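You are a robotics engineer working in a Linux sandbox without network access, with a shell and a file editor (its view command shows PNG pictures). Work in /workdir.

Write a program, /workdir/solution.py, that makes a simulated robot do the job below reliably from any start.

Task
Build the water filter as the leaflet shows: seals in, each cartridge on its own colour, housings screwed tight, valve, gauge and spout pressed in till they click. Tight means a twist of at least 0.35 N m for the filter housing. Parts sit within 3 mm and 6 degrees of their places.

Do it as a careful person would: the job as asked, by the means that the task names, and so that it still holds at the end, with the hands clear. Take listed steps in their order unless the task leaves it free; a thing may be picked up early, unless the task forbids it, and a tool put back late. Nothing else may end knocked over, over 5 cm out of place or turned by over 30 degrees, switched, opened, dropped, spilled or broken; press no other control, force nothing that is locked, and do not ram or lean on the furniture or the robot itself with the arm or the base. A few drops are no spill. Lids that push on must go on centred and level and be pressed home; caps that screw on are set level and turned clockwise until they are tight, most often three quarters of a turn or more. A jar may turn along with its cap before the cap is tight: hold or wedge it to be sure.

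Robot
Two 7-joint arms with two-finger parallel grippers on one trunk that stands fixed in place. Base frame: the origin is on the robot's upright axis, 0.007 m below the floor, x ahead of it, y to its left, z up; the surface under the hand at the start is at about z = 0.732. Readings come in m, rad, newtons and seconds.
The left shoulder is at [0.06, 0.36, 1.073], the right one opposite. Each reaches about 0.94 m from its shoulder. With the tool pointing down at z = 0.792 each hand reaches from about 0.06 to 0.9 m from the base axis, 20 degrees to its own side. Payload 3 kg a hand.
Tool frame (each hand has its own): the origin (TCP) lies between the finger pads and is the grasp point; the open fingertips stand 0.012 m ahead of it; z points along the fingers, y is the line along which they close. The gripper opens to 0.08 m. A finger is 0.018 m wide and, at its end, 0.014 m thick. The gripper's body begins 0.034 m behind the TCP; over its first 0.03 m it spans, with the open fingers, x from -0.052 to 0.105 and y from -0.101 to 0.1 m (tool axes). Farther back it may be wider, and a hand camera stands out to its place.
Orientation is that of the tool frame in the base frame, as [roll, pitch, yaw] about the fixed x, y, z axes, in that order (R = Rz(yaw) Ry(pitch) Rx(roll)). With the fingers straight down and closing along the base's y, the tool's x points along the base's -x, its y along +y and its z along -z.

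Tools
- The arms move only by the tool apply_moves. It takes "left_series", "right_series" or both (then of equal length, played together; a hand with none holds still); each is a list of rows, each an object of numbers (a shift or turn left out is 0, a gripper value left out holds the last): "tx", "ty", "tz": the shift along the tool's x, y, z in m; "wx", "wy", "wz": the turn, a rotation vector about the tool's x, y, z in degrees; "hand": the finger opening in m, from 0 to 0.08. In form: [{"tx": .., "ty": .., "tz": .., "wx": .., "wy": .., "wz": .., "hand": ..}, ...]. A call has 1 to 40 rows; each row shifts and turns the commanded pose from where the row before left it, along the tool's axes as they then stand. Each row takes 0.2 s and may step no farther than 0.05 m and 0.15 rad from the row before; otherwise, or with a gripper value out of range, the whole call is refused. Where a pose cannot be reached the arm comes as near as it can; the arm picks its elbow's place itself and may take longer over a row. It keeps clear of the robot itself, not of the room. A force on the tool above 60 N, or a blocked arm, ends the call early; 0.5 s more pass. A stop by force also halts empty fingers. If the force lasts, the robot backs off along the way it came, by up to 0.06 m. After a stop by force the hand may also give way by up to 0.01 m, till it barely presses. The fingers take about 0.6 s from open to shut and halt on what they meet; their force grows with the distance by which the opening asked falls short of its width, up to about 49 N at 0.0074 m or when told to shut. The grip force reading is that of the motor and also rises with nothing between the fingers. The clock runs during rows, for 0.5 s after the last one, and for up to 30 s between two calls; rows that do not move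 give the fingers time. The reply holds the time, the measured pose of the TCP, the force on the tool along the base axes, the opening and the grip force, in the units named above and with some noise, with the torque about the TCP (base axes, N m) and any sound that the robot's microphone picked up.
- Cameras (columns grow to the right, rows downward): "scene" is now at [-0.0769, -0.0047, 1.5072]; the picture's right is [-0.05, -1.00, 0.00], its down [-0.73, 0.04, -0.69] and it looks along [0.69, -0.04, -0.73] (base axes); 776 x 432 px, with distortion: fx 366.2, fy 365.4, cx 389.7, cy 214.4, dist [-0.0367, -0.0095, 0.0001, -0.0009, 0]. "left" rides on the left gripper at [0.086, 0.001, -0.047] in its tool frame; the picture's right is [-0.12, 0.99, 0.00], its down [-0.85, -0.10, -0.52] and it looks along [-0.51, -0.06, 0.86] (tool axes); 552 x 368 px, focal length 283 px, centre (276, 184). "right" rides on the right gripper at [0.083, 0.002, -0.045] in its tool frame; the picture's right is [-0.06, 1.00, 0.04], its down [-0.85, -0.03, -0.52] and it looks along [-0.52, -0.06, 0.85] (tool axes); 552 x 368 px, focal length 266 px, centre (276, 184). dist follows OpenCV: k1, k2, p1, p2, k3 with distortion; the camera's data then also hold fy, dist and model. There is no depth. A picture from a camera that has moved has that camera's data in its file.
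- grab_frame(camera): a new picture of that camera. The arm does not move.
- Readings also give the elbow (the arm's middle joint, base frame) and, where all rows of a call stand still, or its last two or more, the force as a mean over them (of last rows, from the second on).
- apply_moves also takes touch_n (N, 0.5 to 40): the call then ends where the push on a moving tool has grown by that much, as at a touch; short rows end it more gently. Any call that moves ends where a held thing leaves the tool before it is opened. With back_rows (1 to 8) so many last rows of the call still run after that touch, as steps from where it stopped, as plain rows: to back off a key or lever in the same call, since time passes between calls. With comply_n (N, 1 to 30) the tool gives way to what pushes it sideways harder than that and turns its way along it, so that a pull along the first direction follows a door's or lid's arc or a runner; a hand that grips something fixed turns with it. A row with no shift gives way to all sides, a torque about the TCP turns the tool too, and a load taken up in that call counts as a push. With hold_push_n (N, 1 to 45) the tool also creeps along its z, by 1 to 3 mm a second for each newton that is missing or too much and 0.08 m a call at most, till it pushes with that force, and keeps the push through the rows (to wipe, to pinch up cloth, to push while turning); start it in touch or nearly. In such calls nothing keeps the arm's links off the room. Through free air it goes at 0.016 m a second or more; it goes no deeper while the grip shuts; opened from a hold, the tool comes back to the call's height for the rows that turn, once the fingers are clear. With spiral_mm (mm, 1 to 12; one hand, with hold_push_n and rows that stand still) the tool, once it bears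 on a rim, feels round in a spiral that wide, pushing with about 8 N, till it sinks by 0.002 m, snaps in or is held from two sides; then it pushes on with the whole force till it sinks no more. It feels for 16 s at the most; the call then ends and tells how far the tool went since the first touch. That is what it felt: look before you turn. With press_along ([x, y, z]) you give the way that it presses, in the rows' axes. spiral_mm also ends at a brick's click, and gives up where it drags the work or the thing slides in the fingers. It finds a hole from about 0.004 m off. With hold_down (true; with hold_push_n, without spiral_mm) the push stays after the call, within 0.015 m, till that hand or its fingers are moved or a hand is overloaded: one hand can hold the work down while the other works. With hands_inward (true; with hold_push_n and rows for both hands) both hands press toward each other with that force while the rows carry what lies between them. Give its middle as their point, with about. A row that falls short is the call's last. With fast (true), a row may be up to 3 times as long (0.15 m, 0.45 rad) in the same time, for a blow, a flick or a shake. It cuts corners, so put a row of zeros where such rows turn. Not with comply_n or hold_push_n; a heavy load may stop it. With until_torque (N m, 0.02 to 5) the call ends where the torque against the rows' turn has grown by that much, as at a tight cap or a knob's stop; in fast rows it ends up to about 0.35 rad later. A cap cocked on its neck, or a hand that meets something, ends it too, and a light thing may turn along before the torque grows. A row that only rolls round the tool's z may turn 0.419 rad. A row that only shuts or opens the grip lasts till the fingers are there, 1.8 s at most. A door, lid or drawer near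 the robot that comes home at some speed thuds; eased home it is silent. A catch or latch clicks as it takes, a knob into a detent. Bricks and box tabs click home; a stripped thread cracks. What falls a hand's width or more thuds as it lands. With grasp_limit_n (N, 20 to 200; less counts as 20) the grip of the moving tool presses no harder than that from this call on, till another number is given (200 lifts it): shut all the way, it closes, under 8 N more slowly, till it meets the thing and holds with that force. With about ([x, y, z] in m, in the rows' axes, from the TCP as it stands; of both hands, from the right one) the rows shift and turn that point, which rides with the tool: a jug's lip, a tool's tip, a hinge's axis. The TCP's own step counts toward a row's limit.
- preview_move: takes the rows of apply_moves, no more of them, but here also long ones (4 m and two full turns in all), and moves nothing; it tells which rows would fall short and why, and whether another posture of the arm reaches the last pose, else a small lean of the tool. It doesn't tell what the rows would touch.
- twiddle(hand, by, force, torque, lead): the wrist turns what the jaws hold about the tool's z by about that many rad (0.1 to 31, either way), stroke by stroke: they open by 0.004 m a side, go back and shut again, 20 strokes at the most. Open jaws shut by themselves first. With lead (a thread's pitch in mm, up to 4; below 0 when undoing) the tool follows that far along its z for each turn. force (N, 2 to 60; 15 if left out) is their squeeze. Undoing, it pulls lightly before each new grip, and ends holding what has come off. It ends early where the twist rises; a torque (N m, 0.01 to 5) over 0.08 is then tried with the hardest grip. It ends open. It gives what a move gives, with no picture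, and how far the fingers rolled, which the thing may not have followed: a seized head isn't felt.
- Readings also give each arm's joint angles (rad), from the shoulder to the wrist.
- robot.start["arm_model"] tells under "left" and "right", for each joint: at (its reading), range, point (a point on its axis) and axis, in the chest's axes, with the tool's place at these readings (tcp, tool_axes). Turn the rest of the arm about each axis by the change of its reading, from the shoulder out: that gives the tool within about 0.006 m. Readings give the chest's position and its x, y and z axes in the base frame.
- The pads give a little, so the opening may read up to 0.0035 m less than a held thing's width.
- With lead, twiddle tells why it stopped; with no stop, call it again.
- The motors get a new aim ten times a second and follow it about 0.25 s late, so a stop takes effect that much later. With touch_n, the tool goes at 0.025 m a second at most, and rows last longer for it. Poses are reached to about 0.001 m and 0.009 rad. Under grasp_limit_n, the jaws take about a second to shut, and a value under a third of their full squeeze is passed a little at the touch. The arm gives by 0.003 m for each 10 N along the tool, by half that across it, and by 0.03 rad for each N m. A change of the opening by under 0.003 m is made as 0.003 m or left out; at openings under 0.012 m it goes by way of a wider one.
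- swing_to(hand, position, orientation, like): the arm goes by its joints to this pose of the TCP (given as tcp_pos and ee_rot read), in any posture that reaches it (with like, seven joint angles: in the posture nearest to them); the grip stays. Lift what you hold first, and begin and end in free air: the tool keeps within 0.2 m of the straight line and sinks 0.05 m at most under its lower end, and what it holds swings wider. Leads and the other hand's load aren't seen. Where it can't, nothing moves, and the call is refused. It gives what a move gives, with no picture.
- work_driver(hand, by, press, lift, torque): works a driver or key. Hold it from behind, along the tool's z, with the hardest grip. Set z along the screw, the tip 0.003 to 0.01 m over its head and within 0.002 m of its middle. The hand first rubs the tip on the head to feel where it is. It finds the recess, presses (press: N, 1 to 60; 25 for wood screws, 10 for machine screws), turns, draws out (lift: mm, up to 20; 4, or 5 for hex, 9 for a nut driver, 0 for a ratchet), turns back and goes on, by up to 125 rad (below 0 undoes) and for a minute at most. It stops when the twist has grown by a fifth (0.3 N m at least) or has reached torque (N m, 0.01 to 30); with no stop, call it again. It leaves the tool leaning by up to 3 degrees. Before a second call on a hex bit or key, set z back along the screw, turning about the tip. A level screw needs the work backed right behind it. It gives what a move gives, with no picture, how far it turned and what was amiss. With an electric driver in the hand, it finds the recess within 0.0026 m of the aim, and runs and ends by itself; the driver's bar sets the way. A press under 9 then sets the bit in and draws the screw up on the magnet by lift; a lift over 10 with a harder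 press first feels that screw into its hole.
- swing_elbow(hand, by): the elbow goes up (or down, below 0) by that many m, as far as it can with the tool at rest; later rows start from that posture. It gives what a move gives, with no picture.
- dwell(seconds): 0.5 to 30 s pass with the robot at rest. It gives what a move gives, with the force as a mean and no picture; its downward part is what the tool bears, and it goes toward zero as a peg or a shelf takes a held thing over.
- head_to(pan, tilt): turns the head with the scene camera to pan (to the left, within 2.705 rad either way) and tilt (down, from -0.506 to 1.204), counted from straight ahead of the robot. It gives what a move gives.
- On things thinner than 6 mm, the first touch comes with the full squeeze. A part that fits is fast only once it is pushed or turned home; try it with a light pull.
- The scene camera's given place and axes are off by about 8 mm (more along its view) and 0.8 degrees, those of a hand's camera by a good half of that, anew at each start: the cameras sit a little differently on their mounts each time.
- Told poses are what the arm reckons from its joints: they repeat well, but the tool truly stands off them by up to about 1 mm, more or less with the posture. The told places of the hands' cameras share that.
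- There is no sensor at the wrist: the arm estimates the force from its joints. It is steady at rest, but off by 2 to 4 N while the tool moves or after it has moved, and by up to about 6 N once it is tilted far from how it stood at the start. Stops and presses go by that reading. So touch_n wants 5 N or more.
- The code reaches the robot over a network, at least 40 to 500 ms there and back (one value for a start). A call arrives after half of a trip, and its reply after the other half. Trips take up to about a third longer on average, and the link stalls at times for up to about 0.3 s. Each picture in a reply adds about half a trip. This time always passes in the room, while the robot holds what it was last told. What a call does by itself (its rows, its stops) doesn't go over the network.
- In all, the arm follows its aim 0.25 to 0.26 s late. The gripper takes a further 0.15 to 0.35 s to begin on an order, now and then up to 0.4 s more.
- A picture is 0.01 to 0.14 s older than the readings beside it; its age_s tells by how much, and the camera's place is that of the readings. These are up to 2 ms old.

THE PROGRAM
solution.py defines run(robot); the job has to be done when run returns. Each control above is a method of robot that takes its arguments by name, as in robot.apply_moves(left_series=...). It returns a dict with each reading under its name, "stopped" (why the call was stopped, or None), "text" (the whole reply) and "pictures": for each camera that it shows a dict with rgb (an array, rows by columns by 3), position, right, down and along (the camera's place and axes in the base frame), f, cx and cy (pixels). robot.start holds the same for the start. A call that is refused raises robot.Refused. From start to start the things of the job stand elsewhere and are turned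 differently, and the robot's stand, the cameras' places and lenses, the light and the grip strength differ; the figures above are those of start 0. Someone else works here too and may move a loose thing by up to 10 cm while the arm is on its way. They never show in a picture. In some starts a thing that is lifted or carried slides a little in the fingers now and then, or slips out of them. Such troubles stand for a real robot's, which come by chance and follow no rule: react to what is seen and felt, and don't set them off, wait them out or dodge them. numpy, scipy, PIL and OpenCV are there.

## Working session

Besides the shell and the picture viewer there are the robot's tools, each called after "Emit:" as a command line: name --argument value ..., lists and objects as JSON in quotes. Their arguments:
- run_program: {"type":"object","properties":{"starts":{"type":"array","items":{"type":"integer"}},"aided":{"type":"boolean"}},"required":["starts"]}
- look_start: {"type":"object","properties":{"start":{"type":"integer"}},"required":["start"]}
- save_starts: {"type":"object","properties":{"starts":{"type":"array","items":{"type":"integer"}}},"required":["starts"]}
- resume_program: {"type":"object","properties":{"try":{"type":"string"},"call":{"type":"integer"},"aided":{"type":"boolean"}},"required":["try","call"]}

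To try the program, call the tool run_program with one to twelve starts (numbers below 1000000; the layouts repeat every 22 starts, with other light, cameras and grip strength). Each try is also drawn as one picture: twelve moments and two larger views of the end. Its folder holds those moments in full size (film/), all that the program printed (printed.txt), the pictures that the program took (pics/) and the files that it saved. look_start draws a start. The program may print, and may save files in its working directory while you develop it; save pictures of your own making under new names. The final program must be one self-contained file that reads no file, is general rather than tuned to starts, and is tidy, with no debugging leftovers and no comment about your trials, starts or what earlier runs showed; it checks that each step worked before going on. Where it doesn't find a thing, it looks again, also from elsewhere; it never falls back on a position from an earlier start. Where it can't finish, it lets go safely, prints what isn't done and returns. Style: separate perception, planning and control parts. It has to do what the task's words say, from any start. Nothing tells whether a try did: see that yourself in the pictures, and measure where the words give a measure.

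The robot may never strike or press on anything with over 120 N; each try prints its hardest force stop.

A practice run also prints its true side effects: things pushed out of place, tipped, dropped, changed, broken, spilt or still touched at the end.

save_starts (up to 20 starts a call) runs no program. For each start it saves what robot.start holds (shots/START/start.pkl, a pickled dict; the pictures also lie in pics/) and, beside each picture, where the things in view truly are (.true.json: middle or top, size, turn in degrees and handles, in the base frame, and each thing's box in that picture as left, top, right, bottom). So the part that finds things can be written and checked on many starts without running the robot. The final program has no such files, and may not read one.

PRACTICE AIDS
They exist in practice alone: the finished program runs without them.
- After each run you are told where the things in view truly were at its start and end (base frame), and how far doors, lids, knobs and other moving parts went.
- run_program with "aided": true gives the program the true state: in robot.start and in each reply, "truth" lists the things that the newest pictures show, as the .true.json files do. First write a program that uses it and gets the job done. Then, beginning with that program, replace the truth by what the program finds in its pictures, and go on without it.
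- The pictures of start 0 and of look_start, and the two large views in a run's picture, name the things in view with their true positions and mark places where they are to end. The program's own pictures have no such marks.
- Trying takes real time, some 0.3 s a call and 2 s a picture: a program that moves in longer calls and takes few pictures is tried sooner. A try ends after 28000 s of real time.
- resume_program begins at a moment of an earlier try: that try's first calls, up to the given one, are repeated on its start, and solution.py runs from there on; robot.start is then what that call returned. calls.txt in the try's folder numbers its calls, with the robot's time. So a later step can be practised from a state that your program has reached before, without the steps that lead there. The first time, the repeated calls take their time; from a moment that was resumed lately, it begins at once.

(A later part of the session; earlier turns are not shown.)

```bash
cd /workdir && cat src/v_skills.py dev/x_rec.py dev/hooks.py dev/x_keep.py dev/x_short.py dev/build.py dev/lg.py
```

```text
FEEL = 7.0
PRESS_GRASP = Grasp(pose(16 * MM * EZ) @ DOWN, 15 * MM, 22 * MM)
CAP_GRASPS = [grasp for grasp in HOUSING.grasps if grasp.tilt < DEG]
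STROKE, FREE_TURN = 4.3, 11.0
SNUG, TIGHT = 0.45, 0.7


class Handler:
    """Takes, moves and leaves things."""

    def __init__(self, robot):
        self.rig, self.world = Rig(robot), World(NOMINAL_TABLE)
        self.planner = Planner(self.world, self.rig.limbs)
        self.tactician, self.mover = Tactician(self.planner), Mover(self.rig, self.planner)
        self.scout = Scout(self.rig, self.planner, self.mover)

    def come_to(self, thing, hold, opening):
        """Brings the open hand before a thing and looks at it; gives the hold's poses for where it truly is."""
        self.rig.grip(hold.hand, opening)
        self.mover.go(hold.hand, hold.joints[0], hold.tools[0], hold.joints)
        expected = thing.pose
        self.scout.refresh(thing, [self.scout.view(hold.hand)])
        return thing.pose @ inverse(expected) @ hold.tools

    def close_on(self, thing, hold, tool):
        rig, hand = self.rig, hold.hand
        rig.limbs[hand].grasp = hold.grasp
        if rig.line(hand, backed(tool, 0.04), tool, touch_n=FEEL) and gap(rig.limbs[hand].tool, tool)[0] > 3 * MM:
            raise Failure(f"the fingers met something on their way to the {thing.kind.name}")
        if not -4 * MM < rig.grip(hand, 0) - hold.grasp.width < 3 * MM:
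            raise Failure(f"the {thing.kind.name} is not properly between the fingers")

    def let_go(self, hand):
        limb = self.rig.limbs[hand]
        opening = max(limb.grasp.release, limb.opening + 6 * MM)
        limb.load = limb.grasp = None
        if limb.opening > EMPTY:
            self.rig.grip(hand, opening)
        self.rig.line(hand, backed(limb.tool, APPROACH))

    def take(self, thing, hold):
        tools = self.come_to(thing, hold, hold.grasp.opening)
        self.close_on(thing, hold, tools[1])
        self.rig.limbs[hold.hand].load = thing
        if self.rig.line(hold.hand, tools[2], step=0.015):
            raise Failure(f"the {thing.kind.name} did not come along")

    def set_down(self, hold):
        self.mover.go(hold.hand, hold.joints[2], hold.tools[2], hold.joints)
        if not self.rig.line(hold.hand, raised(hold.tools[1], 8 * MM), touch_n=FEEL):
            self.rig.line(hold.hand, raised(hold.tools[1], -1 * MM), step=2 * MM, touch_n=FEEL)
        self.let_go(hold.hand)

    def free_hands(self):
        """Lets go of what is gripped where it stands, and sets down what is carried."""
        for hand, limb in self.rig.limbs.items():
            if limb.load:
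                height = limb.load.kind.lowest(limb.load.pose) - self.world.table
                self.rig.line(hand, raised(limb.tool, np.clip(0.15 - height, 0, 0.11)), step=0.02)
                hold = self.tactician.detour(limb.load, [limb.grasp], only(hand), 0.0)
                if hold:
                    self.set_down(hold)
                else:
                    self.rig.line(hand, raised(limb.tool, -height - 0.11), touch_n=FEEL)
            if limb.grasp:
                self.let_go(hand)

    def draw_base(self, handle, wrists, easy, most):
        """Draws the base nearer if the work on it lies too far out; tells whether it did."""
        hold = self.tactician.drag(handle, wrists, easy, most)
        if hold:
            base, limb = self.world.base, self.rig.limbs[hold.hand]
            tools = self.come_to(base, hold, hold.grasp.release)
            self.close_on(handle, hold, tools[1])
            start = limb.tool
            self.rig.line(hold.hand, *raised(tools[1:-1], 4 * MM), tools[-2], step=8 * MM)
            end = limb.tool @ inverse(start) @ base.pose
            base.pose = flat_pose(*place(end)[:2], self.world.table, bearing(end[:3, 0]))
            self.world.follow_base()
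            self.let_go(hold.hand)
            self.scout.refresh(base, self.scout.circle_base())
        return bool(hold)


class Builder(Handler):
    """Puts the filter together."""

    def __init__(self, robot):
        super().__init__(robot)
        self.parts, self.done, self.screwed, self.latest = {}, [], set(), None

    def choose(self, seat):
        """A loose part for a seat, the hold to take it in, and the hold to set it down in if it has to be taken anew."""
        loose = [thing for thing in self.world.all_of(seat.kind) if thing not in self.world.mounted]
        if seat.kind is HOUSING:
            loose.sort(key=lambda thing: -self.tactician.taking(thing).costs.min())
        for thing in loose:
            self.latest = thing
            if seat.kind in (VALVE, GAUGE):
                self.scout.relocate(thing, 0.2)
            hold, detour = self.tactician.pick(thing, seat)
            if hold:
                return thing, hold, detour
        raise Failure(f"no {seat.kind.name} can be {'taken' if loose else 'seen'}")

    def fetch(self, seat):
        """Gets a part into a hand that can set it into the seat, and gives that hand."""
        for _ in range(4):
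            thing, hold, detour = self.choose(seat)
            self.take(thing, hold)
            if not detour:
                return hold.hand
            self.set_down(detour)
        raise Failure(f"the {seat.kind.name} cannot be got into a useful hold")

    def bring_over(self, hand, seat):
        """Carries a part over its seat; gives its turn about the seat's axis, and whether the other hand watches."""
        limb = self.rig.limbs[hand]
        for _ in range(3):
            hold = self.tactician.seating(limb.load, seat, [limb.grasp]).best(only(hand))
            if not hold:
                break
            spin = inverse(seat.frame(self.world.base, seat.loose)) @ hold.frame
            self.mover.go(hand, hold.joints[2], hold.tools[2], hold.joints)
            watched = self.scout.watch(hold, seat)
            self.scout.measure_load(hand, watched, 8 * MM)
            shift, turn = gap(hold.grasp.frame, limb.grasp.frame)
            if shift < 5 * MM and turn < 8 * DEG:
                return spin, watched
        raise Failure(f"the {seat.kind.name} has slid too far in the fingers")

    def line_up(self, hand, seat, spin, watched):
        """Brings a part's foot straight over the mouth of its seat."""
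        limb, base = self.rig.limbs[hand], self.world.base
        for _ in range(4):
            heights = (max(self.height(limb.load), seat.mouth + 5 * MM), seat.mouth + 5 * MM)
            if self.rig.nudge(hand, *(seat.frame(base, height) @ spin @ limb.grasp.frame for height in heights), touch_n=12):
                raise Failure(f"the {seat.kind.name} met something on its way down")
            self.scout.measure_load(hand, watched, 3 * MM)
            miss = inverse(seat.frame(base, heights[1]) @ spin) @ limb.load.pose
            if norm(miss[:2, 3]) < 1 * MM and angle_between(miss[:3, 2], EZ) < 2 * DEG:
                break

    def height(self, part):
        return part.pose[2, 3] - self.world.base.pose[2, 3]

    def set_in(self, hand, seat):
        """Sets the part that a hand holds loosely into its seat."""
        rig, part = self.rig, self.rig.limbs[hand].load
        spin, watched = self.bring_over(hand, seat)
        depth = seat.loose + (3 * MM if seat.kind in FITTINGS else -2 * MM)
        enough = seat.mouth + 4 * MM if seat.kind is SEAL else (seat.mouth + seat.loose) / 2
        for _ in range(3):
            self.line_up(hand, seat, spin, watched)
            above = rig.aims[hand]
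            rig.line(hand, raised(above, depth - self.height(part)), step=1.5 * MM, touch_n=FEEL)
            if self.height(part) > enough and seat.kind is not SEAL:
                rig.feel_for_hole(hand, 3 * MM)
            if self.height(part) < enough:
                self.parts[seat] = part
                rig.limbs[hand].load = None
                self.world.mount(part)
                return self.let_go(hand)
            rig.line(hand, above)
            self.scout.measure_load(hand, watched, 6 * MM)
        raise Failure(f"the {seat.name} does not go in")

    def put_home(self, part, seat, height):
        part.pose = seat.frame(self.world.base, height) @ turned(EZ, -self.twist(part))
        self.world.mount(part)

    def twist(self, part):
        """The turn that would bring a part in line with the base."""
        return angle_about(EZ, part.pose[:3, 0], self.world.base.pose[:3, 0])

    def check_seated(self, part, seat):
        self.put_home(part, seat, seat.home)
        self.scout.inspect(part)
        if self.height(part) - seat.home > 3.5 * MM or angle_between(part.pose[:3, 2], EZ) > 4 * DEG:
            raise Failure(f"the {seat.name} does not sit properly")
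        self.put_home(part, seat, seat.home)

    def press_seal(self, seal, seat):
        """Pushes a seal down with both fingertips, crosswise by turns, till they have met the floor twice running."""
        top, floored = seat.mouth + 3 * MM, 0
        self.put_home(seal, seat, top)
        hold, _ = self.tactician.stroke(seal, np.pi / 2, [PRESS_GRASP])
        tools = self.come_to(self.world.base, hold, PRESS_GRASP.opening)[1:-1]
        limb = self.rig.limbs[hold.hand]
        for way in [tools[:1]] + [tools, tools[::-1]] * 2:
            self.rig.line(hold.hand, *way)
            bottom = raised(way[-1], seat.home - top)
            self.rig.press(hold.hand, bottom, 20)
            floored = floored + 1 if limb.tool[2, 3] < bottom[2, 3] + 1.5 * MM else 0
            if floored == 2:
                break
        self.rig.line(hold.hand, way[-1], backed(way[-1], APPROACH))
        if floored < 2:
            raise Failure("the seal does not go down")

    def tighten(self, hand, seat, room):
        """Turns a gripped housing on slowly, bearing down on it so that the base stays put.

        It is tight once the twist has stopped it twice running, or once the base turns along even so.
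        Tells whether that came about within the room that the wrist has.
        """
        snug = False
        while room > 0.1:
            self.rig.bear_down(hand, 18)
            angle, step, torque = (0.2, 0.025, TIGHT) if snug else (0.6, 0.05, SNUG)
            rolled, stopped = self.rig.roll(hand, min(room, angle), step, until_torque=torque)
            if self.scout.base_turn(hand, seat, rolled) > 4 * DEG or stopped and snug:
                return True
            room, snug = room - max(rolled, step), stopped
        return False

    def screw(self, housing, seat):
        """Turns a housing down its thread, stroke by stroke, till it is tight."""
        rig = self.rig
        self.put_home(housing, seat, np.clip(self.height(housing), seat.home, seat.loose))
        hold, stroke = self.tactician.stroke(housing, -STROKE, CAP_GRASPS)
        hand, stroke = hold.hand, -stroke
        start = self.come_to(self.world.base, hold, hold.grasp.release)[1]
        self.close_on(housing, hold, start)
        free = FREE_TURN * (seat not in self.screwed)
        self.screwed.add(seat)
        for _ in range(int(2 * FREE_TURN / stroke) + 2):
            if free > 0.1:
                rig.bear_down(hand, 6)
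                rolled, stopped = rig.roll(hand, free / np.ceil(free / stroke), until_torque=TIGHT)
                free = 0.0 if stopped else free - rolled
            elif self.tighten(hand, seat, stroke):
                return self.let_go(hand)
            rig.grip(hand, hold.grasp.release)
            level = max(rig.limbs[hand].tool[2, 3], (seat.frame(self.world.base, seat.home) @ hold.grasp.frame)[2, 3])
            rolled = (angle_about(-EZ, start[:3, 0], rig.aims[hand][:3, 0]) + 1) % (2 * np.pi) - 1
            rig.line(hand, raised(start, level - start[2, 3]) @ turned(EZ, rolled))
            rig.roll(hand, -rolled)
            rig.grip(hand, 0)
        raise Failure("the housing does not come tight")

    def click(self, hand, part, seat):
        goal = raised(self.rig.aims[hand], seat.home - self.height(part))
        for force in (15, 25, 35, 45):
            self.rig.press(hand, goal, force)
            if self.rig.heard("snap", "click"):
                return self.rig.line(hand, goal)
        raise Failure(f"the {seat.name} did not click")

    def press_fitting(self, part, seat):
        """Turns a fitting in its port, stroke by stroke, till it faces as in the leaflet, and presses it home."""
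        for _ in range(12):
            self.scout.inspect(part)
            if seat.kind is GAUGE:
                part.pose = seat.frame(self.world.base, seat.loose)
            self.put_home(part, seat, seat.loose)
            twist = self.twist(part)
            hold, angle = self.tactician.stroke(part, twist, part.kind.grasps)
            tools = self.come_to(self.world.base, hold, hold.grasp.release)
            self.close_on(part, hold, tools[1])
            self.rig.line(hold.hand, *tools[2:-1])
            part.pose = part.pose @ turned(EZ, angle)
            self.world.mount(part)
            if abs(twist) < 12 * DEG and angle == twist:
                self.click(hold.hand, part, seat)
                return self.let_go(hold.hand)
            self.let_go(hold.hand)
        raise Failure(f"the {seat.name} cannot be turned the right way")

    def fill(self, seat):
        if seat not in self.parts:
            self.set_in(self.fetch(seat), seat)
        part = self.parts[seat]
        if seat.kind is SEAL:
            self.press_seal(part, seat)
        elif seat.kind is HOUSING:
            self.screw(part, seat)
        elif seat.kind in FITTINGS:
            self.press_fitting(part, seat)
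        self.check_seated(part, seat)

    def recover(self, seat):
        self.free_hands()
        self.world.mounted.pop(self.parts.pop(seat, None), None)
        part = self.scout.review((self.latest or self.world.base).middle, seat)
        if part:
            self.parts[seat] = part

    def attempt(self, seat):
        for trial in range(TRIALS):
            try:
                if trial:
                    self.recover(seat)
                return self.fill(seat)
            except Failure as failure:
                print(f"{seat.name}: {failure}")
        raise Failure(f"the {seat.name} could not be fitted")

    def build(self):
        self.scout.take_stock()
        for seat in SEATS:
            self.attempt(seat)
            self.done.append(seat)
        for hand in HANDS:
            self.mover.park(hand)


TRIALS = 3


def run(robot):
    Builder(robot).build()
# ---- development only: records every call and prints what perception found
import pickle,time,traceback,os
np.set_printoptions(precision=2,suppress=True,linewidth=200)
LOG=[]
def log(*a):
    s=' '.join(str(x) for x in a); LOG.append(s); _logf.write(s+'\n'); _logf.flush()
def brief(name,kw,r):
    if name=='grab_frame': return 'pic '+kw['camera']
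    h=kw.get('hand') or ('left' if 'left_series' in kw else 'right'); rows=kw.get(h+'_series',[])
    what='swing' if name=='swing_to' else 'grip %.0f'%(rows[0]['hand']*1e3) if len(rows)==1 and list(rows[0])==['hand'] else 'rows%d'%len(rows) if rows else name
    opt={k:v for k,v in kw.items() if k in('touch_n','until_torque','hold_push_n','spiral_mm')}
    extra=[l for l in r['text'].split('\n') if not l.startswith(('t:','left_','right_','chest','head pan')) and 'joints allow' not in l]
    extra=[l.replace('the force on the tool','F').replace('The commanded pose now lies on','CMD')[:170] for l in extra]
    return f"{h[0]} {what} {opt or ''} t{r['t']:.0f} p{np.array(r[h+'_tcp_pos'])*1e3} F{np.array(r[h+'_contact_force'])} T{np.array(r[h+'_ft_torque'])} w{r[h+'_width']*1e3:.1f} {extra or ''}"+(f" q{np.array(r[h+'_joint angles'])}" if name=='swing_to' else '')
class Rec:
    def __init__(s,robot): s.r=robot; s.start=robot.start; s.Refused=robot.Refused; s.n=0; s.truth=[]; s.f=None if 'Replay' in globals() else open('rec.pkl','wb'); s.save(('start',{},robot.start))
    def save(s,x):
        if s.f:
            n,k,r=x
            if isinstance(r,dict) and r.get('pictures'): r=dict(r,pictures={c:dict(p,rgb=cv2.imencode('.png',p['rgb'],[cv2.IMWRITE_PNG_COMPRESSION,1])[1]) for c,p in r['pictures'].items()})
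            pickle.dump((n,k,r),s.f); s.f.flush()
    def __getattr__(s,name):
        def f(**kw):
            s.n+=1
            try: r=getattr(s.r,name)(**kw)
            except s.Refused as e: s.save((name,kw,str(e))); log(s.n,'REFUSED',name,e); raise
            s.save((name,kw,r)); log(s.n,brief(name,kw,r))
            if name=='grab_frame': s.truth=r.get('truth',[])
            return r
        return f
def rel(f): return '%s r%s'%(place(f)*1e3,rotvec(f[:3,:3])/DEG)
def tr(thing):
    c=apply(thing.pose,np.mean([[sg*max(sg*s.frame[i,3]+s.extent(s.frame[i,:3]) for s in thing.kind.solids) for i in range(3)] for sg in (-1,1)],0)-(thing.kind is BASE)*1.5*MM*EZ); ts=[t for t in REC.truth if thing.kind.name.split()[-1] in t['name'] and 'centre' in t]
    if not ts: return ''
    t=min(ts,key=lambda t:norm(t['centre']-c)); return 'TE %s yaw %s tilt %s'%((t['centre']-c)*1e3,t.get('yaw'),t.get('tilt'))
def hook(cls,name,after=None,before=None):
    f=getattr(cls,name)
    def g(s,*a,**k):
        b=before(s,*a,**k) if before else None
        r=None
        try: r=f(s,*a,**k); return r
        finally:
            if after:
                try: after(s,b,r,*a,**k)
                except Exception: log('hook',traceback.format_exc())
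    setattr(cls,name,g)
exec(open('/workdir/dev/hooks.py').read())
_run=run
def run(robot):
    global REC,_logf,print
    _logf=open('log.txt' if 'Replay' not in globals() else '/tmp/replay.txt','w'); REC=Rec(robot); t0=time.time(); c0=time.process_time()
    import builtins
    def print(*a): builtins.print(REC.n,*a); log('PRINT',*a)
    try: _run(REC)
    except Exception: print(traceback.format_exc()[-900:])
    print('real %.0f cpu %.0f'%(time.time()-t0,time.process_time()-c0))
hook(Scout,'refresh',lambda s,b,r,t,views,**k: log('   refresh',t.kind.name,'moved',(t.middle-apply(b,t.kind.middle))*1e3,'%.1fdeg'%(gap(b,t.pose)[1]/DEG),'sup %.2f like %.2f'%(support(t,views,s.world.things),likeness(t,views,s.world.things)),rel(s.world.mounted[t]) if t in s.world.mounted else '',tr(t)),lambda s,t,*a,**k:t.pose)
def _ml(s,b,views,hand,*a,**k):
    l=s.rig.limbs[hand]; w=s.world
    if views: log('   load slid',rel(inverse(l.grasp.frame)@b),'in base',rel(inverse(w.base.pose)@l.load.pose),'sup',np.array([[support(t,[v],w.things) for v in views] for t in (l.load,w.base)]).ravel(),'d',np.array([norm(place(v.pose)-place(l.load.pose)) for v in views]),tr(l.load),'| base',tr(w.base)[8:])
hook(Scout,'measure_load',_ml,lambda s,hand,*a,**k:s.rig.limbs[hand].grasp.frame)
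hook(Scout,'calibrate',lambda s,b,r,*a: log('   cams',[rel(c.pose) for c in s.cameras.values()],'table %.4f'%s.world.table,tr(s.world.base)))
hook(Search,'best',lambda s,b,r,*a,**k: r and r[1] and log('   found',r[1].kind.name,'%.2f'%r[0],r[1].middle*1e3))
hook(Builder,'fill',None,lambda s,seat: log('=====',seat.name))
hook(Tactician,'pick',lambda s,b,r,*a: log('   pick',[h and '%s tilt %.0f w%.0f cost %.1f'%(h.hand,h.grasp.tilt/DEG,h.grasp.width*1e3,h.cost) for h in r]))
hook(Scout,'relocate',lambda s,b,r,t,*a: log('   relocate',t.kind.name,'moved',(t.middle-apply(b,t.kind.middle))*1e3,'%.1fdeg'%(gap(b,t.pose)[1]/DEG),tr(t)),lambda s,t,*a,**k:t.pose)
hook(Tactician,'stroke',lambda s,b,r,t,turn,*a: r and log('   stroke %.2f of %.2f %s tilt %.0f w%.0f cost %.1f'%(r[1],turn,r[0].hand,r[0].grasp.tilt/DEG,r[0].grasp.width*1e3,r[0].cost)))
hook(Search,'in_seat',lambda s,b,r,t: log('   in_seat %.2f'%r))
def draw(v,things,focus,others,r=200,span=.06):
    sc=float(np.clip(r/(span*v.focal/norm(focus-place(v.pose))),1,8)); c=v.project(focus)[0]; c=np.clip(c,0,[552,368])
    M=np.array([[sc,0,r-sc*c[0]],[0,sc,r-sc*c[1]]]); im=cv2.warpAffine(np.clip(v.rgb/v.camera.grey*95,0,255).astype(np.uint8)[...,::-1].copy(),M,(2*r,2*r),flags=cv2.INTER_CUBIC)
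    for t in things:
        l=outline(t,place(v.pose),span/25,others); l=l[v.shows(l.points)]
        for p in v.project(l.points)[0]@M[:,:2].T+M[:,2]:
            x,y=int(round(p[0])),int(round(p[1]))
            if 0<=x<2*r and 0<=y<2*r: im[y:y+2,x:x+2]=(0,255,0)
    cv2.putText(im,str(REC.n),(4,18),0,.6,(0,255,255),2); return im
SHEET=[]; DRAW=[int(x) for x in os.environ.get('DRAW','').split(',') if x]
def show(views,things,focus,others):
    if REC.n in DRAW:
        SHEET.extend(draw(v,things,focus,others,span=float(os.environ.get('SPAN',.06))) for v in views[:4]); L=SHEET+[SHEET[0]*0]*(-len(SHEET)%4 if len(SHEET)>4 else 0)
        cv2.imwrite('/workdir/dev/a.png',np.vstack([np.hstack(L[i:i+4]) for i in range(0,len(L),4)]))
hook(Scout,'measure_load',lambda s,b,v,hand,*a,**k: v and show(v,[s.rig.limbs[hand].load,s.world.base],place(s.rig.limbs[hand].load.pose),s.world.things))
hook(Scout,'refresh',lambda s,b,r,t,views,**k: (t.kind is not BASE or os.environ.get('BASE')) and show(views,[t,s.world.base],t.middle,s.world.things))
KEEP=(0,3,6,9,10,11)
ALL=SEATS; SEATS=[ALL[i] for i in KEEP]
def _fake(s,b,r):
    for i in (6,7,8):
        if i not in KEEP: t=Thing(HOUSING,ALL[i].frame(s.world.base,ALL[i].home)); s.world.things.append(t); s.world.mount(t)
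_fill=Builder.fill
def fill(s,seat):
    if seat is [x for x in SEATS if x.kind in FITTINGS][0] and not hasattr(s,'faked'): s.faked=1; _fake(s,0,0)
    return _fill(s,seat)
Builder.fill=fill
"""build.py [extra files]: concatenates src into solution.py, with dev extras at the end"""
import glob,sys
s=''.join(open(f).read() for f in sorted(glob.glob('/workdir/src/[a-z]_*.py')))
for f in sys.argv[1:]: s+='\n\n'+open(f).read()
open('/workdir/solution.py','w').write(s); compile(s,'solution.py','exec'); print(len(s.splitlines()),'lines')
"""lg.py RUN from to [width] [regex]: compact log between call numbers"""
import sys,glob,re
a,b=int(sys.argv[2]),int(sys.argv[3]); W=int(sys.argv[4]) if len(sys.argv)>4 else 170; rx=sys.argv[5] if len(sys.argv)>5 else '.'; n=0
for l in open(glob.glob(f'/workdir/runs/{sys.argv[1]}*/log.txt')[0] if sys.argv[1]!='r' else '/tmp/replay.txt'):
    m=re.match(r'(\d+) ',l)
    if m: n=int(m[1])
    if a<=n<=b and re.search(rx,l):
        l=re.sub(r'(?<=[pFr ])\[([-\d. e+]*)\]',lambda m:'['+' '.join('%.1f'%float(x) if abs(float(x))>=1 else ('%.2f'%float(x)).replace('0.','.') for x in m[1].split())+']',l)
        l=re.sub(r' +',' ',l).replace("{'touch_n': ",'{').replace(' t%s'%'',' t').strip()
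        l=re.sub(r' t\d+ ',' ',l)
        print(((str(n)+' ') if not m else '')+l[:W])
```

```bash
cd /workdir && cat src/g_views.py
```

```text
# ======================================================================================
# Perception
# ======================================================================================

OPPONENT = np.array([[0.2, 0.2, 0.2], [0.9, -0.9, 0], [-0.45, -0.45, 0.9]], np.float32)


def ramp(values, low, high):
    return np.clip((values - low) / (high - low), 0, 1)


def sample(image, pixels):
    """An image's values at pixel positions; zero outside it."""
    pixels = pixels.astype(np.float32)
    return cv2.remap(image, pixels[..., 0], pixels[..., 1], cv2.INTER_LINEAR)


def backdrop(light, plain):
    """The table's brightness across a picture, followed smoothly from its usual value over the plain pixels."""
    values, level = light[::6, ::6], 0.0
    for tolerance, blur in ((0.4, 40), (0.25, 20), (0.15, 10)):
        weight = (plain[::6, ::6] * np.exp(-((values - level) / tolerance) ** 2)).astype(np.float32)
        level = level + ndimage.gaussian_filter(weight * (values - level), blur) / (ndimage.gaussian_filter(weight, blur) + 0.04)
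    return cv2.resize(level, light.shape[::-1])


def camera_pose(picture):
    return pose_from_axes(picture["position"], [picture["right"], picture["down"], picture["along"]])


@dataclass(eq=False)
class Camera:
    """A hand's camera: its told pose on the tool, its true pose in the told one, and the table's colour as it sees it."""
    mount: np.ndarray
    pose: np.ndarray = field(default_factory=lambda: np.eye(4))
    grey: np.ndarray = None


class View:
    """A picture with its camera's geometry and the parts of it that the robot covers."""

    def __init__(self, picture, camera, balls):
        self.picture, self.camera, self.balls = picture, camera, balls
        self.rgb, self.told = picture["rgb"], camera_pose(picture)
        self.focal, self.centre = picture["f"], np.array([picture["cx"], picture["cy"]]) - 0.5
        self.lens = np.array([[self.focal, 0, self.centre[0]], [0, self.focal, self.centre[1]], [0, 0, 1]])

    @property
    def pose(self):
        return self.told @ self.camera.pose

    def project(self, points):
        """Pixel positions and depths."""
        local = apply(inverse(self.pose), points)
        depth = np.maximum(local[..., 2], 1e-4)
        return self.focal * local[..., :2] / depth[..., None] + self.centre, depth

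    @cached_property
    def cover(self):
        """The depth at which the robot blocks each pixel."""
        cover = np.full(self.rgb.shape[:2], 9.0, np.float32)
        pixels, depths = self.project(self.balls[:, :3])
        for index in np.argsort(-depths):
            if depths[index] > max(1.3 * self.balls[index, 3], 0.03):
                slant = np.hypot(1, norm(pixels[index] - self.centre) / self.focal)
                radius = self.focal * (self.balls[index, 3] + 3 * MM) / depths[index] * min(slant, 1.4)
                cv2.circle(cover, tuple(int(value) for value in pixels[index]), int(radius), float(depths[index]), -1)
        cover[:3], cover[-3:], cover[:, :3], cover[:, -3:] = 0, 0, 0, 0
        return cover

    def shows(self, points):
        """Tells for each point whether it lies in the picture, with nothing of the robot before it."""
        pixels, depth = self.project(points)
        column, line = np.moveaxis(np.clip(pixels.round(), 0, np.array(self.cover.shape[::-1]) - 1).astype(int), -1, 0)
        return self.cover[line, column] > depth

    @cached_property
    def balanced(self):
        """The picture scaled so that the table is about 1 in each channel."""
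        return cv2.GaussianBlur((self.rgb / self.camera.grey).astype(np.float32), (0, 0), 0.7)

    @cached_property
    def tone(self):
        return self.balanced @ OPPONENT.T

    @cached_property
    def colours(self):
        """For each colour, how much each pixel looks like it."""
        red, green, blue = np.moveaxis(np.log(self.balanced + 0.08), -1, 0)
        warm, cool, light = red - green, blue - green, np.log(self.balanced.mean(-1) + 0.02)
        chroma = np.hypot(warm, cool)
        reddish = ramp(np.minimum(warm, warm + cool), 0.2, 0.55)
        rough = cv2.morphologyEx(light, cv2.MORPH_GRADIENT, np.ones((3, 3)))
        light = light - backdrop(light, (chroma < 0.08) & (rough < 0.12))
        white = ramp(chroma, 0.3, 0.15) * ramp(light, 0.03, 0.55)
        return {"table": ramp(chroma, 0.16, 0.08) * ramp(np.abs(light + 0.1), 0.5, 0.35) * ramp(rough, 0.25, 0.15),
                "white": white,
                "paper": cv2.morphologyEx(white, cv2.MORPH_CLOSE, np.ones((15, 15))),
                "black": ramp(chroma, 0.4, 0.2) * ramp(light, -0.08, -0.7),
                "blue": ramp(cool - warm, 0.25, 0.7),
                "clear": ramp(cool - warm, 0.03, 0.13),
                "red": reddish,
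                "orange": ramp(warm - cool, 0.6, 1.0) * ramp(warm, 0.28, 0.4) * (1 - reddish),
                "wood": ramp(np.minimum(warm, -cool), 0.05, 0.16) * ramp(warm - cool, 1.1, 0.8),
                "brass": ramp(-cool, 0.1, 0.35) * ramp(warm, 0, 0.1),
                "metal": ramp(chroma, 0.3, 0.15) * ramp(rough, 0.15, 0.5)}

    def flattened(self, image, grid, height):
        """An image of this view laid onto a level grid."""
        local = inverse(self.pose)[:3] @ np.array([[0, grid.step, grid.low[0]], [grid.step, 0, grid.low[1]], [0, 0, height], [0, 0, 1]])
        flat = cv2.warpPerspective(image, self.lens @ local, grid.shape[::-1], flags=cv2.INTER_LINEAR | cv2.WARP_INVERSE_MAP)
        lines, columns = np.ogrid[:grid.shape[0], :grid.shape[1]]
        flat[local[2, 0] * columns + local[2, 1] * lines + local[2, 2] < 0.02] = 0
        return flat

    def rays(self, columns, lines):
        """The rays through pixels, each as long as it takes to reach a depth of one."""
        local = np.stack([columns - self.centre[0], lines - self.centre[1], np.full(lines.shape, self.focal)], -1)
        return local.reshape(-1, 3) @ self.pose[:3, :3].T / self.focal

    def depths(self, things, stride=4):
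        """The depth up to which each pixel may show something new: none before a thing that is white itself."""
        lines, columns = np.mgrid[:self.rgb.shape[0]:stride, :self.rgb.shape[1]:stride] + (stride - 1) / 2
        depth, colours = cast(things, place(self.pose), self.rays(columns, lines))
        depth = (np.minimum(depth, 9) * (TONES[colours].min(1) < 1.5)).reshape(lines.shape).astype(np.float32)
        return np.minimum(cv2.resize(depth, self.cover.shape[::-1], interpolation=cv2.INTER_NEAREST), self.cover)

    def pixels_of(self, thing, others):
        """Evenly spread pixels at which the thing should show: their lines and columns, and the colours due there."""
        corners = self.project(apply(thing.pose, thing.kind.corners))[0]
        low, high = np.clip([corners.min(0), corners.max(0)], 0, self.cover.shape[::-1]).astype(int)
        stride = max(1, int(np.sqrt(np.prod(high - low) / 900)))
        lines, columns = np.mgrid[low[1]:high[1]:stride, low[0]:high[0]:stride].reshape(2, -1)
        eye, rays = place(self.pose), self.rays(columns, lines)
        depth, colours = cast([thing], eye, rays)
        shown = np.nonzero(depth < self.cover[lines, columns])[0]
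        shown = shown[depth[shown] <= cast(others, eye, rays[shown])[0]]
        return lines[shown], columns[shown], colours[shown], stride ** 2


@dataclass
class Outline:
    """Points on a thing's visible edges, with their tangents, the colours on both sides and the edges' own colours."""
    points: np.ndarray
    tangents: np.ndarray
    sides: np.ndarray
    colours: np.ndarray

    def __getitem__(self, chosen):
        return Outline(self.points[chosen], self.tangents[chosen], self.sides[chosen], self.colours[chosen])


def outline(thing, eye, step, others=()):
    pieces = [solid.contour(apply(inverse(thing.pose), eye), step) for solid in thing.kind.solids]
    points, tangents = map(np.vstack, zip(*pieces))
    points, tangents = apply(thing.pose, points), tangents @ thing.pose[:3, :3].T
    colours = np.repeat([COLOURS.index(solid.colour) for solid in thing.kind.solids], [len(piece[0]) for piece in pieces])
    rays = points - eye
    across = 0.35 * MM * unit(np.cross(tangents, rays))
    depth, sides = cast({thing, *others}, eye, np.vstack([rays + across, rays - across]))
    visible = depth.reshape(2, -1).max(0) > 1 - 1.2 * MM / norm(rays)
    return Outline(points, tangents, sides.reshape(2, -1).T, colours)[visible]


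@dataclass
class Match:
    """An outline's points with the edges that a view shows near them."""
    view: View
    thing: Thing
    points: np.ndarray
    edges: np.ndarray
    normals: np.ndarray
    lengths: np.ndarray
    strengths: np.ndarray
    colours: np.ndarray

    def errors(self):
        """By how many pixels each point misses its edge, and how that changes when the point moves."""
        pixels, depth = self.view.project(apply(self.thing.pose, self.points))
        outward = ((pixels - self.view.centre) * self.normals).sum(1)
        slopes = np.column_stack([self.view.focal * self.normals, -outward]) / depth[:, None]
        return ((pixels - self.edges) * self.normals).sum(1), slopes @ self.view.pose[:3, :3].T


def match(thing, view, reach, others):
    """Looks across a thing's outline, as far as the reach, for the edges that suit it best; None if it does not show."""
    eye = place(view.pose)
    scale = view.focal / norm(thing.middle - eye)
    if not view.shows(apply(thing.pose, thing.kind.balls[:, :3])).any():
        return None
    step = max(3.5 / scale, thing.kind.reach / 30)
    line = outline(thing, eye, step, others)
    line = line[view.shows(line.points)]
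    if len(line.points) < 6:
        return None
    pixels, _ = view.project(line.points)
    along = view.project(line.points + step * line.tangents)[0] - pixels
    lengths, along = norm(along), unit(along)
    normals = along[:, ::-1] * (1, -1)
    window = np.clip(reach * scale, 1.5, 30)
    offsets = np.arange(-np.ceil(2 * window) - 2, np.ceil(2 * window) + 3) / 2
    strip = pixels[:, None] + offsets[:, None] * normals[:, None]
    profile = sum(sample(view.tone, strip + side * along[:, None]) for side in (-1, 0, 1)) / 3
    change = profile[:, 2:] - profile[:, :-2]
    size = norm(change)
    expected = (TONES[line.sides[:, 0]] - TONES[line.sides[:, 1]]) @ OPPONENT.T
    suits = np.einsum("nsc,nc->ns", unit(change), unit(expected))
    suits = np.where(norm(expected)[:, None] > 0.1, 0.15 + 0.85 * ramp(suits, 0.0, 0.8), 0.8)
    strength = (np.tanh(size / (profile[:, 1:-1, 0] + 0.25) / 0.09) * suits)[:, 1:-1]
    peaks = (size[:, 1:-1] >= size[:, 2:]) & (size[:, 1:-1] >= size[:, :-2])
    best = (peaks * strength * np.exp(-(offsets[2:-2] / window) ** 2)).argmax(1)
    rows = np.arange(len(best))
    before, at, after = (size[rows, best + shift] for shift in range(3))
    offset = offsets[best + 2] + 0.5 * np.clip(0.5 * (before - after) / np.minimum(before - 2 * at + after, -1e-9), -1, 1)
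    return Match(view, thing, apply(inverse(thing.pose), line.points), pixels + offset[:, None] * normals, normals, lengths,
                 (peaks * strength)[rows, best], line.colours)


class Unknown:
    """A thing or a camera whose pose is in doubt: by so much along and about the given axes."""

    def __init__(self, owner, shifts, turns, frame=None):
        self.owner, self.first, self.change = owner, owner.pose, np.zeros(6)
        self.doubt = np.concatenate([np.broadcast_to(shifts, 3) * MM, np.broadcast_to(turns, 3) * DEG])
        self.frame = frame if frame is not None else np.eye(4) if isinstance(owner, Camera) else pose(owner.middle)

    def slopes(self, found, slopes):
        """How a match's errors change with this pose."""
        if self.owner is found.thing:
            frame, sign = self.frame @ pose(self.change[:3]), 1
        else:
            frame, sign = found.view.told, -(self.owner is found.view.camera)
        levers = apply(found.thing.pose, found.points) - place(frame)
        return sign * np.hstack([slopes @ frame[:3, :3], np.cross(levers, slopes) @ frame[:3, :3]])

    def move(self, step):
        self.change += step
        self.owner.pose = self.frame @ pose(self.change[:3], rotation(self.change[3:])) @ inverse(self.frame) @ self.first


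def on_table(thing, shift=8.0, turn=10.0, height=0.7, tilt=0.5):
    return Unknown(thing, (shift, shift, height), (tilt, tilt, turn))


def fit(unknowns, views, others, reach=6 * MM):
    """Moves things and cameras till the things' outlines lie on the edges in the views."""
    things = [unknown.owner for unknown in unknowns if isinstance(unknown.owner, Thing)]
    stiffness = np.concatenate([unknown.doubt for unknown in unknowns]) ** -2
    for window in np.geomspace(reach, 1.0 * MM, 3 + int(2 * np.log(reach / MM))):
        matches = list(filter(None, (match(thing, view, window, [*things, *others]) for thing in things for view in views)))
        if not matches:
            return
        errors, slopes, weights, widths = [], [], [], []
        for found in matches:
            error, slope = found.errors()
            errors.append(error)
            slopes.append(np.hstack([unknown.slopes(found, slope) for unknown in unknowns]))
            weights.append(found.strengths * found.lengths / (4 + found.lengths.sum() / 120))
            widths.append(np.full(len(error), 0.4 + 0.3 * window * found.view.focal / norm(found.thing.middle - place(found.view.pose))))
        errors, slopes, weights, widths = map(np.concatenate, (errors, slopes, weights, widths))
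        change, step = np.concatenate([unknown.change for unknown in unknowns]), np.zeros(len(stiffness))
        for softness in (3, 2, 1.5, 1, 1, 1):
            weighted = slopes.T * (weights / (1 + ((errors + slopes @ step) / (softness * widths)) ** 2) ** 2)
            step = -np.linalg.solve(weighted @ slopes + np.diag(stiffness), weighted @ errors + stiffness * change)
        for unknown, part in zip(unknowns, step.reshape(-1, 6)):
            unknown.move(part)


def support(thing, views, others):
    """The share of a thing's outline, colour by colour, that lies on edges in the views; less if little of it shows."""
    shown, met, extent = np.zeros(len(COLOURS)), np.zeros(len(COLOURS)), 0.0
    for found in filter(None, (match(thing, view, 1.5 * MM, others) for view in views)):
        scale = found.view.focal / norm(thing.middle - place(found.view.pose))
        close = np.exp(-0.5 * (found.errors()[0] / (0.6 + 0.2 * thing.kind.grain * scale)) ** 2)
        np.add.at(shown, found.colours, found.lengths)
        np.add.at(met, found.colours, found.lengths * found.strengths * close)
        extent += found.lengths.sum() / scale
    weights = np.sqrt(shown)
    return (weights * met / (shown + 3)).sum() / (weights.sum() + 1e-9) * np.tanh(extent / (3 * thing.kind.reach))


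def likeness(thing, views, others):
    """How well the views show, colour by colour, the thing's colours where they are due."""
    shown, met = np.zeros((2, len(COLOURS)))
    for view in views:
        lines, columns, colours, area = view.pixels_of(thing, others)
        for colour in set(colours):
            values = view.colours[COLOURS[colour]][lines, columns][colours == colour]
            shown[colour] += area * len(values)
            met[colour] += area * ramp(values, 0, 0.5).sum()
    weights = shown ** 0.3
    return np.exp((weights * np.log((met + 2) / (shown + 4) + 0.05)).sum() / (weights.sum() + 1e-9)) - 0.05


def credit(thing, views, others):
    """How far the views bear out that the thing is there: about 0.1 where it isn't and 0.6 where it is."""
    return support(thing, views, others) * likeness(thing, views, others)


def table_colour(views, height):
    points = Grid((0.42, -0.4), (0.85, 0.35), 0.01).points(height).reshape(-1, 3)
    return np.median(np.vstack([view.rgb[tuple(view.project(points[view.shows(points)])[0].astype(int).T[::-1])] for view in views]), 0)
```

```bash
cd /workdir && cat src/h_search.py; cat dev/q1.py dev/worlds.py dev/replay.py dev/load.py
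```

```text
PROBES = 32
UNLIKELY, DOUBTFUL, LIKELY, CERTAIN = 0.05, 0.14, 0.25, 0.5


class Grid:
    """Square cells over a part of the table."""

    def __init__(self, low, high, step):
        self.low, self.step = np.array(low[:2]), step
        self.shape = tuple(int(count) + 1 for count in (np.array(high[:2]) - self.low) / step)

    def cells(self, points):
        cells = np.clip(np.round((points[..., :2] - self.low) / self.step), 0, np.array(self.shape) - 1).astype(int)
        return cells[..., 0], cells[..., 1]

    def points(self, height):
        x, y = np.indices(self.shape) * self.step + self.low[:, None, None]
        return np.stack([x, y, np.full(self.shape, height)], -1)


def leaflet_probes():
    """Points on both sides of the foot and of the two flanks of a leaflet's board."""
    along, up = np.linspace(-0.19, 0.19, 16)[:, None] * EX, np.linspace(0.023, 0.207, 9)[:, None] * EZ
    return [("paper", 2.0, apply(BOARD, along + 0.023 * EZ), apply(BOARD, along) - 0.018 * EY)] + [
        ("paper", 1.0, apply(BOARD, up + side * 0.195 * EX), apply(BOARD, up + side * 0.225 * EX)) for side in (-1, 1)]


@cache
def probes(kind, rest):
    """For each colour of a resting thing: its weight, points within it and points just beside it."""
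    if kind is LEAFLET:
        return leaflet_probes()
    frame, half = kind.rests[rest], kind.reach + 3 * kind.grain
    cells = Grid((-half, -half), (half, half), kind.grain / 3).points(0)
    tops, feet = (np.array([side - side * solid.first_hit(apply(inverse(frame), cells + side * EZ), -side * frame[2, :3])
                            for solid in kind.solids]) for side in (1, -1))
    uppermost = np.where(np.isfinite(tops.max(0)), tops.argmax(0), -1)
    groups = []
    for colour in sorted({solid.colour for solid in kind.solids}):
        patch = np.isin(uppermost, [index for index, solid in enumerate(kind.solids) if solid.colour == colour])
        depth = ndimage.distance_transform_edt(patch)
        if depth.max() < 2:
            continue
        distance, nearest = ndimage.distance_transform_edt(~patch, return_indices=True)
        sets = []
        for zone in (depth >= min(depth.max(), 2), (distance >= 3) & (distance <= 5)):
            chosen = np.random.default_rng(0).permutation(np.argwhere(zone))[:PROBES].T
            owners = tuple(nearest[:, chosen[0], chosen[1]])
            top, foot = (heights[(uppermost[owners], *owners)] for heights in (tops, feet))
            shares = np.resize((0.95, 0.5, 0.95, 0.25), len(top))
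            sets.append(cells[tuple(chosen)] + (foot + shares * (top - foot))[:, None] * EZ)
        groups.append((colour, patch.sum() ** 0.25, *sets))
    return groups


class Search:
    """Looks over a part of the table for resting things, by the colours that all views agree on."""

    def __init__(self, views, world, low, high):
        self.views, self.world, self.low, self.high = views, world, low, high
        self.depths = [view.depths(world.things) for view in views]

    def layers(self, grid, colour, height, alone=False):
        """For each view, how much it shows a colour at each cell of a level grid and whether it shows the cell at all."""
        points = grid.points(height).astype(np.float32)
        for view, depths in zip(self.views, self.depths):
            flat = view.flattened(np.dstack([view.colours[colour], depths]), grid, height)
            ahead = points @ view.pose[:3, 2].astype(np.float32) - np.float32(place(view.pose) @ view.pose[:3, 2])
            yield flat[..., 0], flat[..., 1] > np.maximum(ahead - 0.006, 8 if alone else 0.01)

    def agreement(self, grid, colour, height):
        values, seen = map(np.array, zip(*self.layers(grid, colour, height)))
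        count = seen.sum(0, dtype=np.float32)
        if colour == "table":
            value = (values * seen).max(0) * ramp(count, -0.5, min(len(self.views), 2))
        else:
            value = np.exp((np.log(values + 0.08) * seen).sum(0) / np.maximum(count, 1)) - 0.08
        trust = count / (count + 0.7)
        return np.dstack([value * trust, trust])

    def candidates(self, kind, rests):
        """The likeliest poses of a kind, among the given ways in which it may rest."""
        grid, found = Grid(self.low, self.high, kind.grain), []
        rim, (lines, columns) = int(1.5 * kind.reach / grid.step) + 5, grid.shape

        @cache
        def layer(colour, level):
            return np.pad(self.agreement(grid, colour, self.world.table + 2 * grid.step * level), ((rim,), (rim,), (0,)))

        def mean(colour, points, yaw, unseen):
            total = np.zeros(grid.shape + (2,), np.float32)
            for line, column, level in np.round(points @ about(EZ, yaw).T / grid.step / (1, 1, 2) + (rim, rim, 0)).astype(int):
                total += layer(colour, level)[line:line + lines, column:column + columns]
            return (total[..., 0] + unseen * 0.15 * len(points)) / (total[..., 1] + 0.15 * len(points))

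        on_top = ramp(mean("table", 1.4 * kind.reach * heading(circle(PROBES)), 0, 0), *((0, 0.25) if kind is LEAFLET else (0.2, 0.65)))
        for index in rests:
            rest = kind.rests[index]
            yaws = circle(1 if kind.round and abs(rest[2, 2]) > 0.99 else min(int(3 * kind.reach / grid.step), 72))
            groups = probes(kind, index)
            scores = np.array([sum(weight * np.log(np.maximum(mean(colour, inner, yaw, 0) - mean(colour, outer, yaw, 0.3), 0) + 0.1)
                                   for colour, weight, inner, outer in groups) for yaw in yaws], np.float32)
            scores = (np.exp(scores / sum(group[1] for group in groups)) - 0.1) * on_top
            apart = int(0.6 * kind.reach / grid.step) | 1
            tops = ndimage.maximum_filter(scores, (len(yaws) // 4 | 1, apart, apart), mode=("wrap", "nearest", "nearest"))
            peaks = np.argwhere((scores == tops) & (scores > 0.06))
            for rank, peak in enumerate(sorted(map(tuple, peaks), key=lambda peak: -scores[peak])[:20]):
                frame = flat_pose(*(grid.low + grid.step * np.array(peak[1:])), self.world.table, yaws[peak[0]]) @ rest
                found.append((scores[peak] / (3 + rank + 2 * index), scores[peak], Thing(kind, frame)))
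        return [guess[1:] for guess in sorted(found, key=lambda guess: -guess[0])]

    def best(self, guesses, tries=5, **doubt):
        """Fits the first guesses that stand clear of the known things, and gives the best with its credit."""
        known, best = self.world.things, (0.0, 0.0, None)
        for score, thing in itertools.islice((guess for guess in guesses if not any(map(guess[1].overlaps, known))), tries):
            reach = min(0.2 * thing.kind.reach, 0.025)
            for share in (1, 0.5):
                fit([on_table(thing, 1.5 * reach / MM, **doubt)], self.views, known, share * reach)
            if not any(map(thing.overlaps, known)):
                trust = credit(thing, self.views, known)
                best = max(best, (trust * np.sqrt(score), trust, thing), key=lambda result: result[0])
            if best[1] > CERTAIN:
                break
        return best[1:]

    def find(self, kind, tries=5, **doubt):
        """The best supported thing of a kind that is not known yet, with its credit."""
        result = self.best(self.candidates(kind, range(min(kind.usual, len(kind.rests)))), tries, **doubt)
        if result[0] < LIKELY and len(kind.rests) > kind.usual:
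            trust, thing = self.best(self.candidates(kind, range(kind.usual, len(kind.rests))), tries, **doubt)
            result = max(result, (0.6 * trust, thing), key=lambda found: found[0])
        return result

    def in_seat(self, part):
        """Fits a part that may stand on the base at its pose, turned any way; gives its credit."""
        known, best = self.world.things, (0.0, part.pose)
        for frame in part.pose @ turned(EZ, circle(1 if part.kind.round else 12)):
            part.pose = frame
            fit([on_table(part, 1.5, 20, 6, 5)], self.views, known)
            best = max(best, (credit(part, self.views, known), part.pose), key=lambda result: result[0])
        trust, part.pose = best
        return trust

    def clutter(self):
        """Where something stands that has no model."""
        grid = Grid(self.low, self.high, 5 * MM)
        shares = []
        for colour in ("table", "paper"):
            values, seen = map(np.array, zip(*self.layers(grid, colour, self.world.table + 0.03, alone=True)))
            shares.append(((values * seen).sum(0) + 0.2 * (colour == "table")) / (seen.sum(0) + 0.2))
        taken, points = shares[0] < 0.55, grid.points(self.world.table + 0.015)
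        for thing in self.world.things:
            taken &= thing.kind.distance(apply(inverse(thing.pose), points)) > 0.014
        taken = ndimage.binary_opening(ndimage.binary_closing(taken, iterations=2), iterations=3)
        wide = ndimage.binary_opening(taken, iterations=13)
        tall = ndimage.binary_opening(taken & (shares[1] > 0.3), iterations=7)
        return Clutter(grid, {0.04: taken & ~wide, 0.14: tall})


class Clutter:
    """Upright blocks of given heights over cells of a grid."""

    def __init__(self, grid, blocks):
        self.grid = grid
        self.gaps = {height: ndimage.distance_transform_edt(~cells) * grid.step - 8 * MM
                     for height, cells in blocks.items() if cells.any()}

    def distance(self, points, height):
        cells = self.grid.cells(points)
        return np.min([np.maximum(gaps[cells], height - top) for top, gaps in self.gaps.items()], axis=0, initial=np.inf)
from worlds import *
for n in map(int,sys.argv[1:]):
    w,P=world(n); T=Tactician(P); out=[]; t0=time.time(); done=[]
    def drag(handle,W,*a):
      out.append('%.3f'%T.stretch(w.base.pose,W))
      for _ in range(2):
        h=T.drag(handle,W,*a)
        if h: 
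          f=h.tools[-2]@inverse(h.tools[1])@w.base.pose; g=gap(f,w.base.pose); w.base.pose=f; w.follow_base(); out.append('DRAG %.0f/%.0f c%.1f ->%.3f'%(g[0]*1e3,g[1]/DEG,h.cost,T.stretch(f,W)))
    drag(w.base,SOCKET_WRISTS,.77,.795)
    for seat in SEATS:
        if seat.kind is VALVE: drag(done[6],PORT_WRISTS,.73,.78)
        ts=[t for t in w.all_of(seat.kind) if t not in done]
        for t in sorted(ts,key=lambda t:-T.taking(t).costs.min()) if seat.kind is HOUSING else ts:
            h,D=T.pick(t,seat)
            if h: break
        s=f"{seat.kind.name[:2]}:"+(f"{h.hand[0]}{np.degrees(h.grasp.tilt):.0f}/{(D or h).cost:.1f}" if h else f"X")+'D'*bool(D)
        t.pose=seat.frame(w.base,seat.home); done.append(t); w.mount(t)
        if t.kind is HOUSING:
            try: h,ang=T.stroke(t,-4.3,[g for g in t.kind.grasps if g.tilt<.01]); s+=f"[{-ang:.1f}/{h.cost:.1f}]" if h.cost>1.1 else ''
            except Failure: s+='[X]'
        if t.kind in FITTINGS or t.kind is HOUSING or not h or h.cost>1.5: out.append(s)
    print(n,' '.join(out),'t%.0f'%(time.time()-t0),flush=True)
from vis import *
KINDS={k.name:k for k in [BASE,SEAL,HOUSING,VALVE,GAUGE,SPOUT,BLOCK,REST,LEAFLET,*CARTRIDGES.values()]}
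def world(n):
    d=pickle.load(open(f'/workdir/data/w{n}.pkl','rb')); w=World(d['table']); w.things=[Thing(KINDS[k],p) for k,p in d['things']]
    w.clutter=Clutter(Grid((.22,-.95),(1.2,.95),.005),{}); w.clutter.gaps=d['gaps']
    limbs={h:Limb(Arm(d['start'],h),np.array(d['start'][h+'_joint angles']),None,.08) for h in HANDS}
    P=Planner(w,limbs); w.mark_extent()
    for h,l in limbs.items(): l.joints=P.rest_posture(h); l.tool=l.arm.tool(l.joints)
    return w,P
if __name__=='__main__':
  for n in map(int,sys.argv[1:]):
    d,cams,views=survey(n); w=World(.727); lo,hi=(.22,-.95),(1.2,.95)
    s,base=Search(views,w,lo,hi).find(BASE,2,height=12)
    for r in (15,5): fit([on_table(base,15,8,12,.2)]+[Unknown(cams[h],3,.3) for h in HANDS],views,[],r*MM)
    w.table=base.pose[2,3]; w.things.append(base)
    for kind in (LEAFLET,BLOCK,SEAL,SEAL,SEAL,REST,HOUSING,HOUSING,HOUSING,*CARTRIDGES.values(),VALVE,GAUGE,SPOUT,LEAFLET):
        S=Search(views,w,*((lo,hi) if kind is LEAFLET else ((.25,-.72),(1.05,.65))))
        if kind is SPOUT: s,t=S.best([(1,Thing(SPOUT,w.all_of(BLOCK)[0].pose@turned(EZ,a)@SPOUT_IN_BLOCK)) for a in (0,np.pi)],tilt=3)
        else: s,t=S.find(kind,12 if 'black' in kind.name else 5)
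        if t is not None and (kind is not LEAFLET or s>.28): w.things.append(t)
    w.clutter=Search(views,w,lo,hi).clutter()
    pickle.dump(dict(table=w.table,things=[(t.kind.name,t.pose) for t in w.things],gaps=w.clutter.gaps,start=d['start']),open(f'/workdir/data/w{n}.pkl','wb'))
"""replay.py RUN [upto] [own]: runs the current src (or the run's own solution) against a recording; log in /tmp/replay.txt"""
import glob,sys,pickle,cv2,numpy as np
if 'own' in sys.argv:
    exec(compile(open(glob.glob(f'/workdir/runs/{sys.argv[1]}*/solution.py')[0]).read(),'own','exec'),globals())
else:
    for f in sorted(glob.glob('/workdir/src/[a-z]_*.py'))+['/workdir/dev/x_rec.py']: exec(compile(open(f).read(),f,'exec'),globals())
def records(run):
    out=[]
    with open(glob.glob(f'/workdir/runs/{run}*/rec.pkl')[0],'rb') as f:
        while True:
            try: out.append(pickle.load(f))
            except EOFError: return out
def decode(r):
    return dict(r,pictures={c:dict(p,rgb=cv2.imdecode(p['rgb'],1)) for c,p in r['pictures'].items()}) if isinstance(r,dict) and r.get('pictures') else r
class End(BaseException): pass
class Replay:
    replay=True
    class Refused(Exception): pass
    def __init__(s,run,upto=None): s.R=records(run)[:upto]; s.start=decode(s.R[0][2]); s.i=0
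    def __getattr__(s,name):
        def f(**kw):
            s.i+=1
            if s.i>=len(s.R): raise End(f'end of record at {s.i}: {name}')
            if s.R[s.i][0]!=name: raise End(f'diverged at {s.i}: {name} vs {s.R[s.i][0]}')
            if isinstance(s.R[s.i][2],str): raise s.Refused(s.R[s.i][2])
            return decode(s.R[s.i][2])
        return f
if __name__=='__main__':
    try: run(Replay(sys.argv[1],int(sys.argv[2])+1 if len(sys.argv)>2 else None))
    except End as e: print(e)
import glob,sys,pickle,numpy as np
np.set_printoptions(precision=4,suppress=True,linewidth=170)
import os; NV=int(os.environ.get("NV",99))
for f in sorted(glob.glob('/workdir/src/[a-y]_*.py')): exec(compile(open(f).read(),f,'exec'),globals())
```

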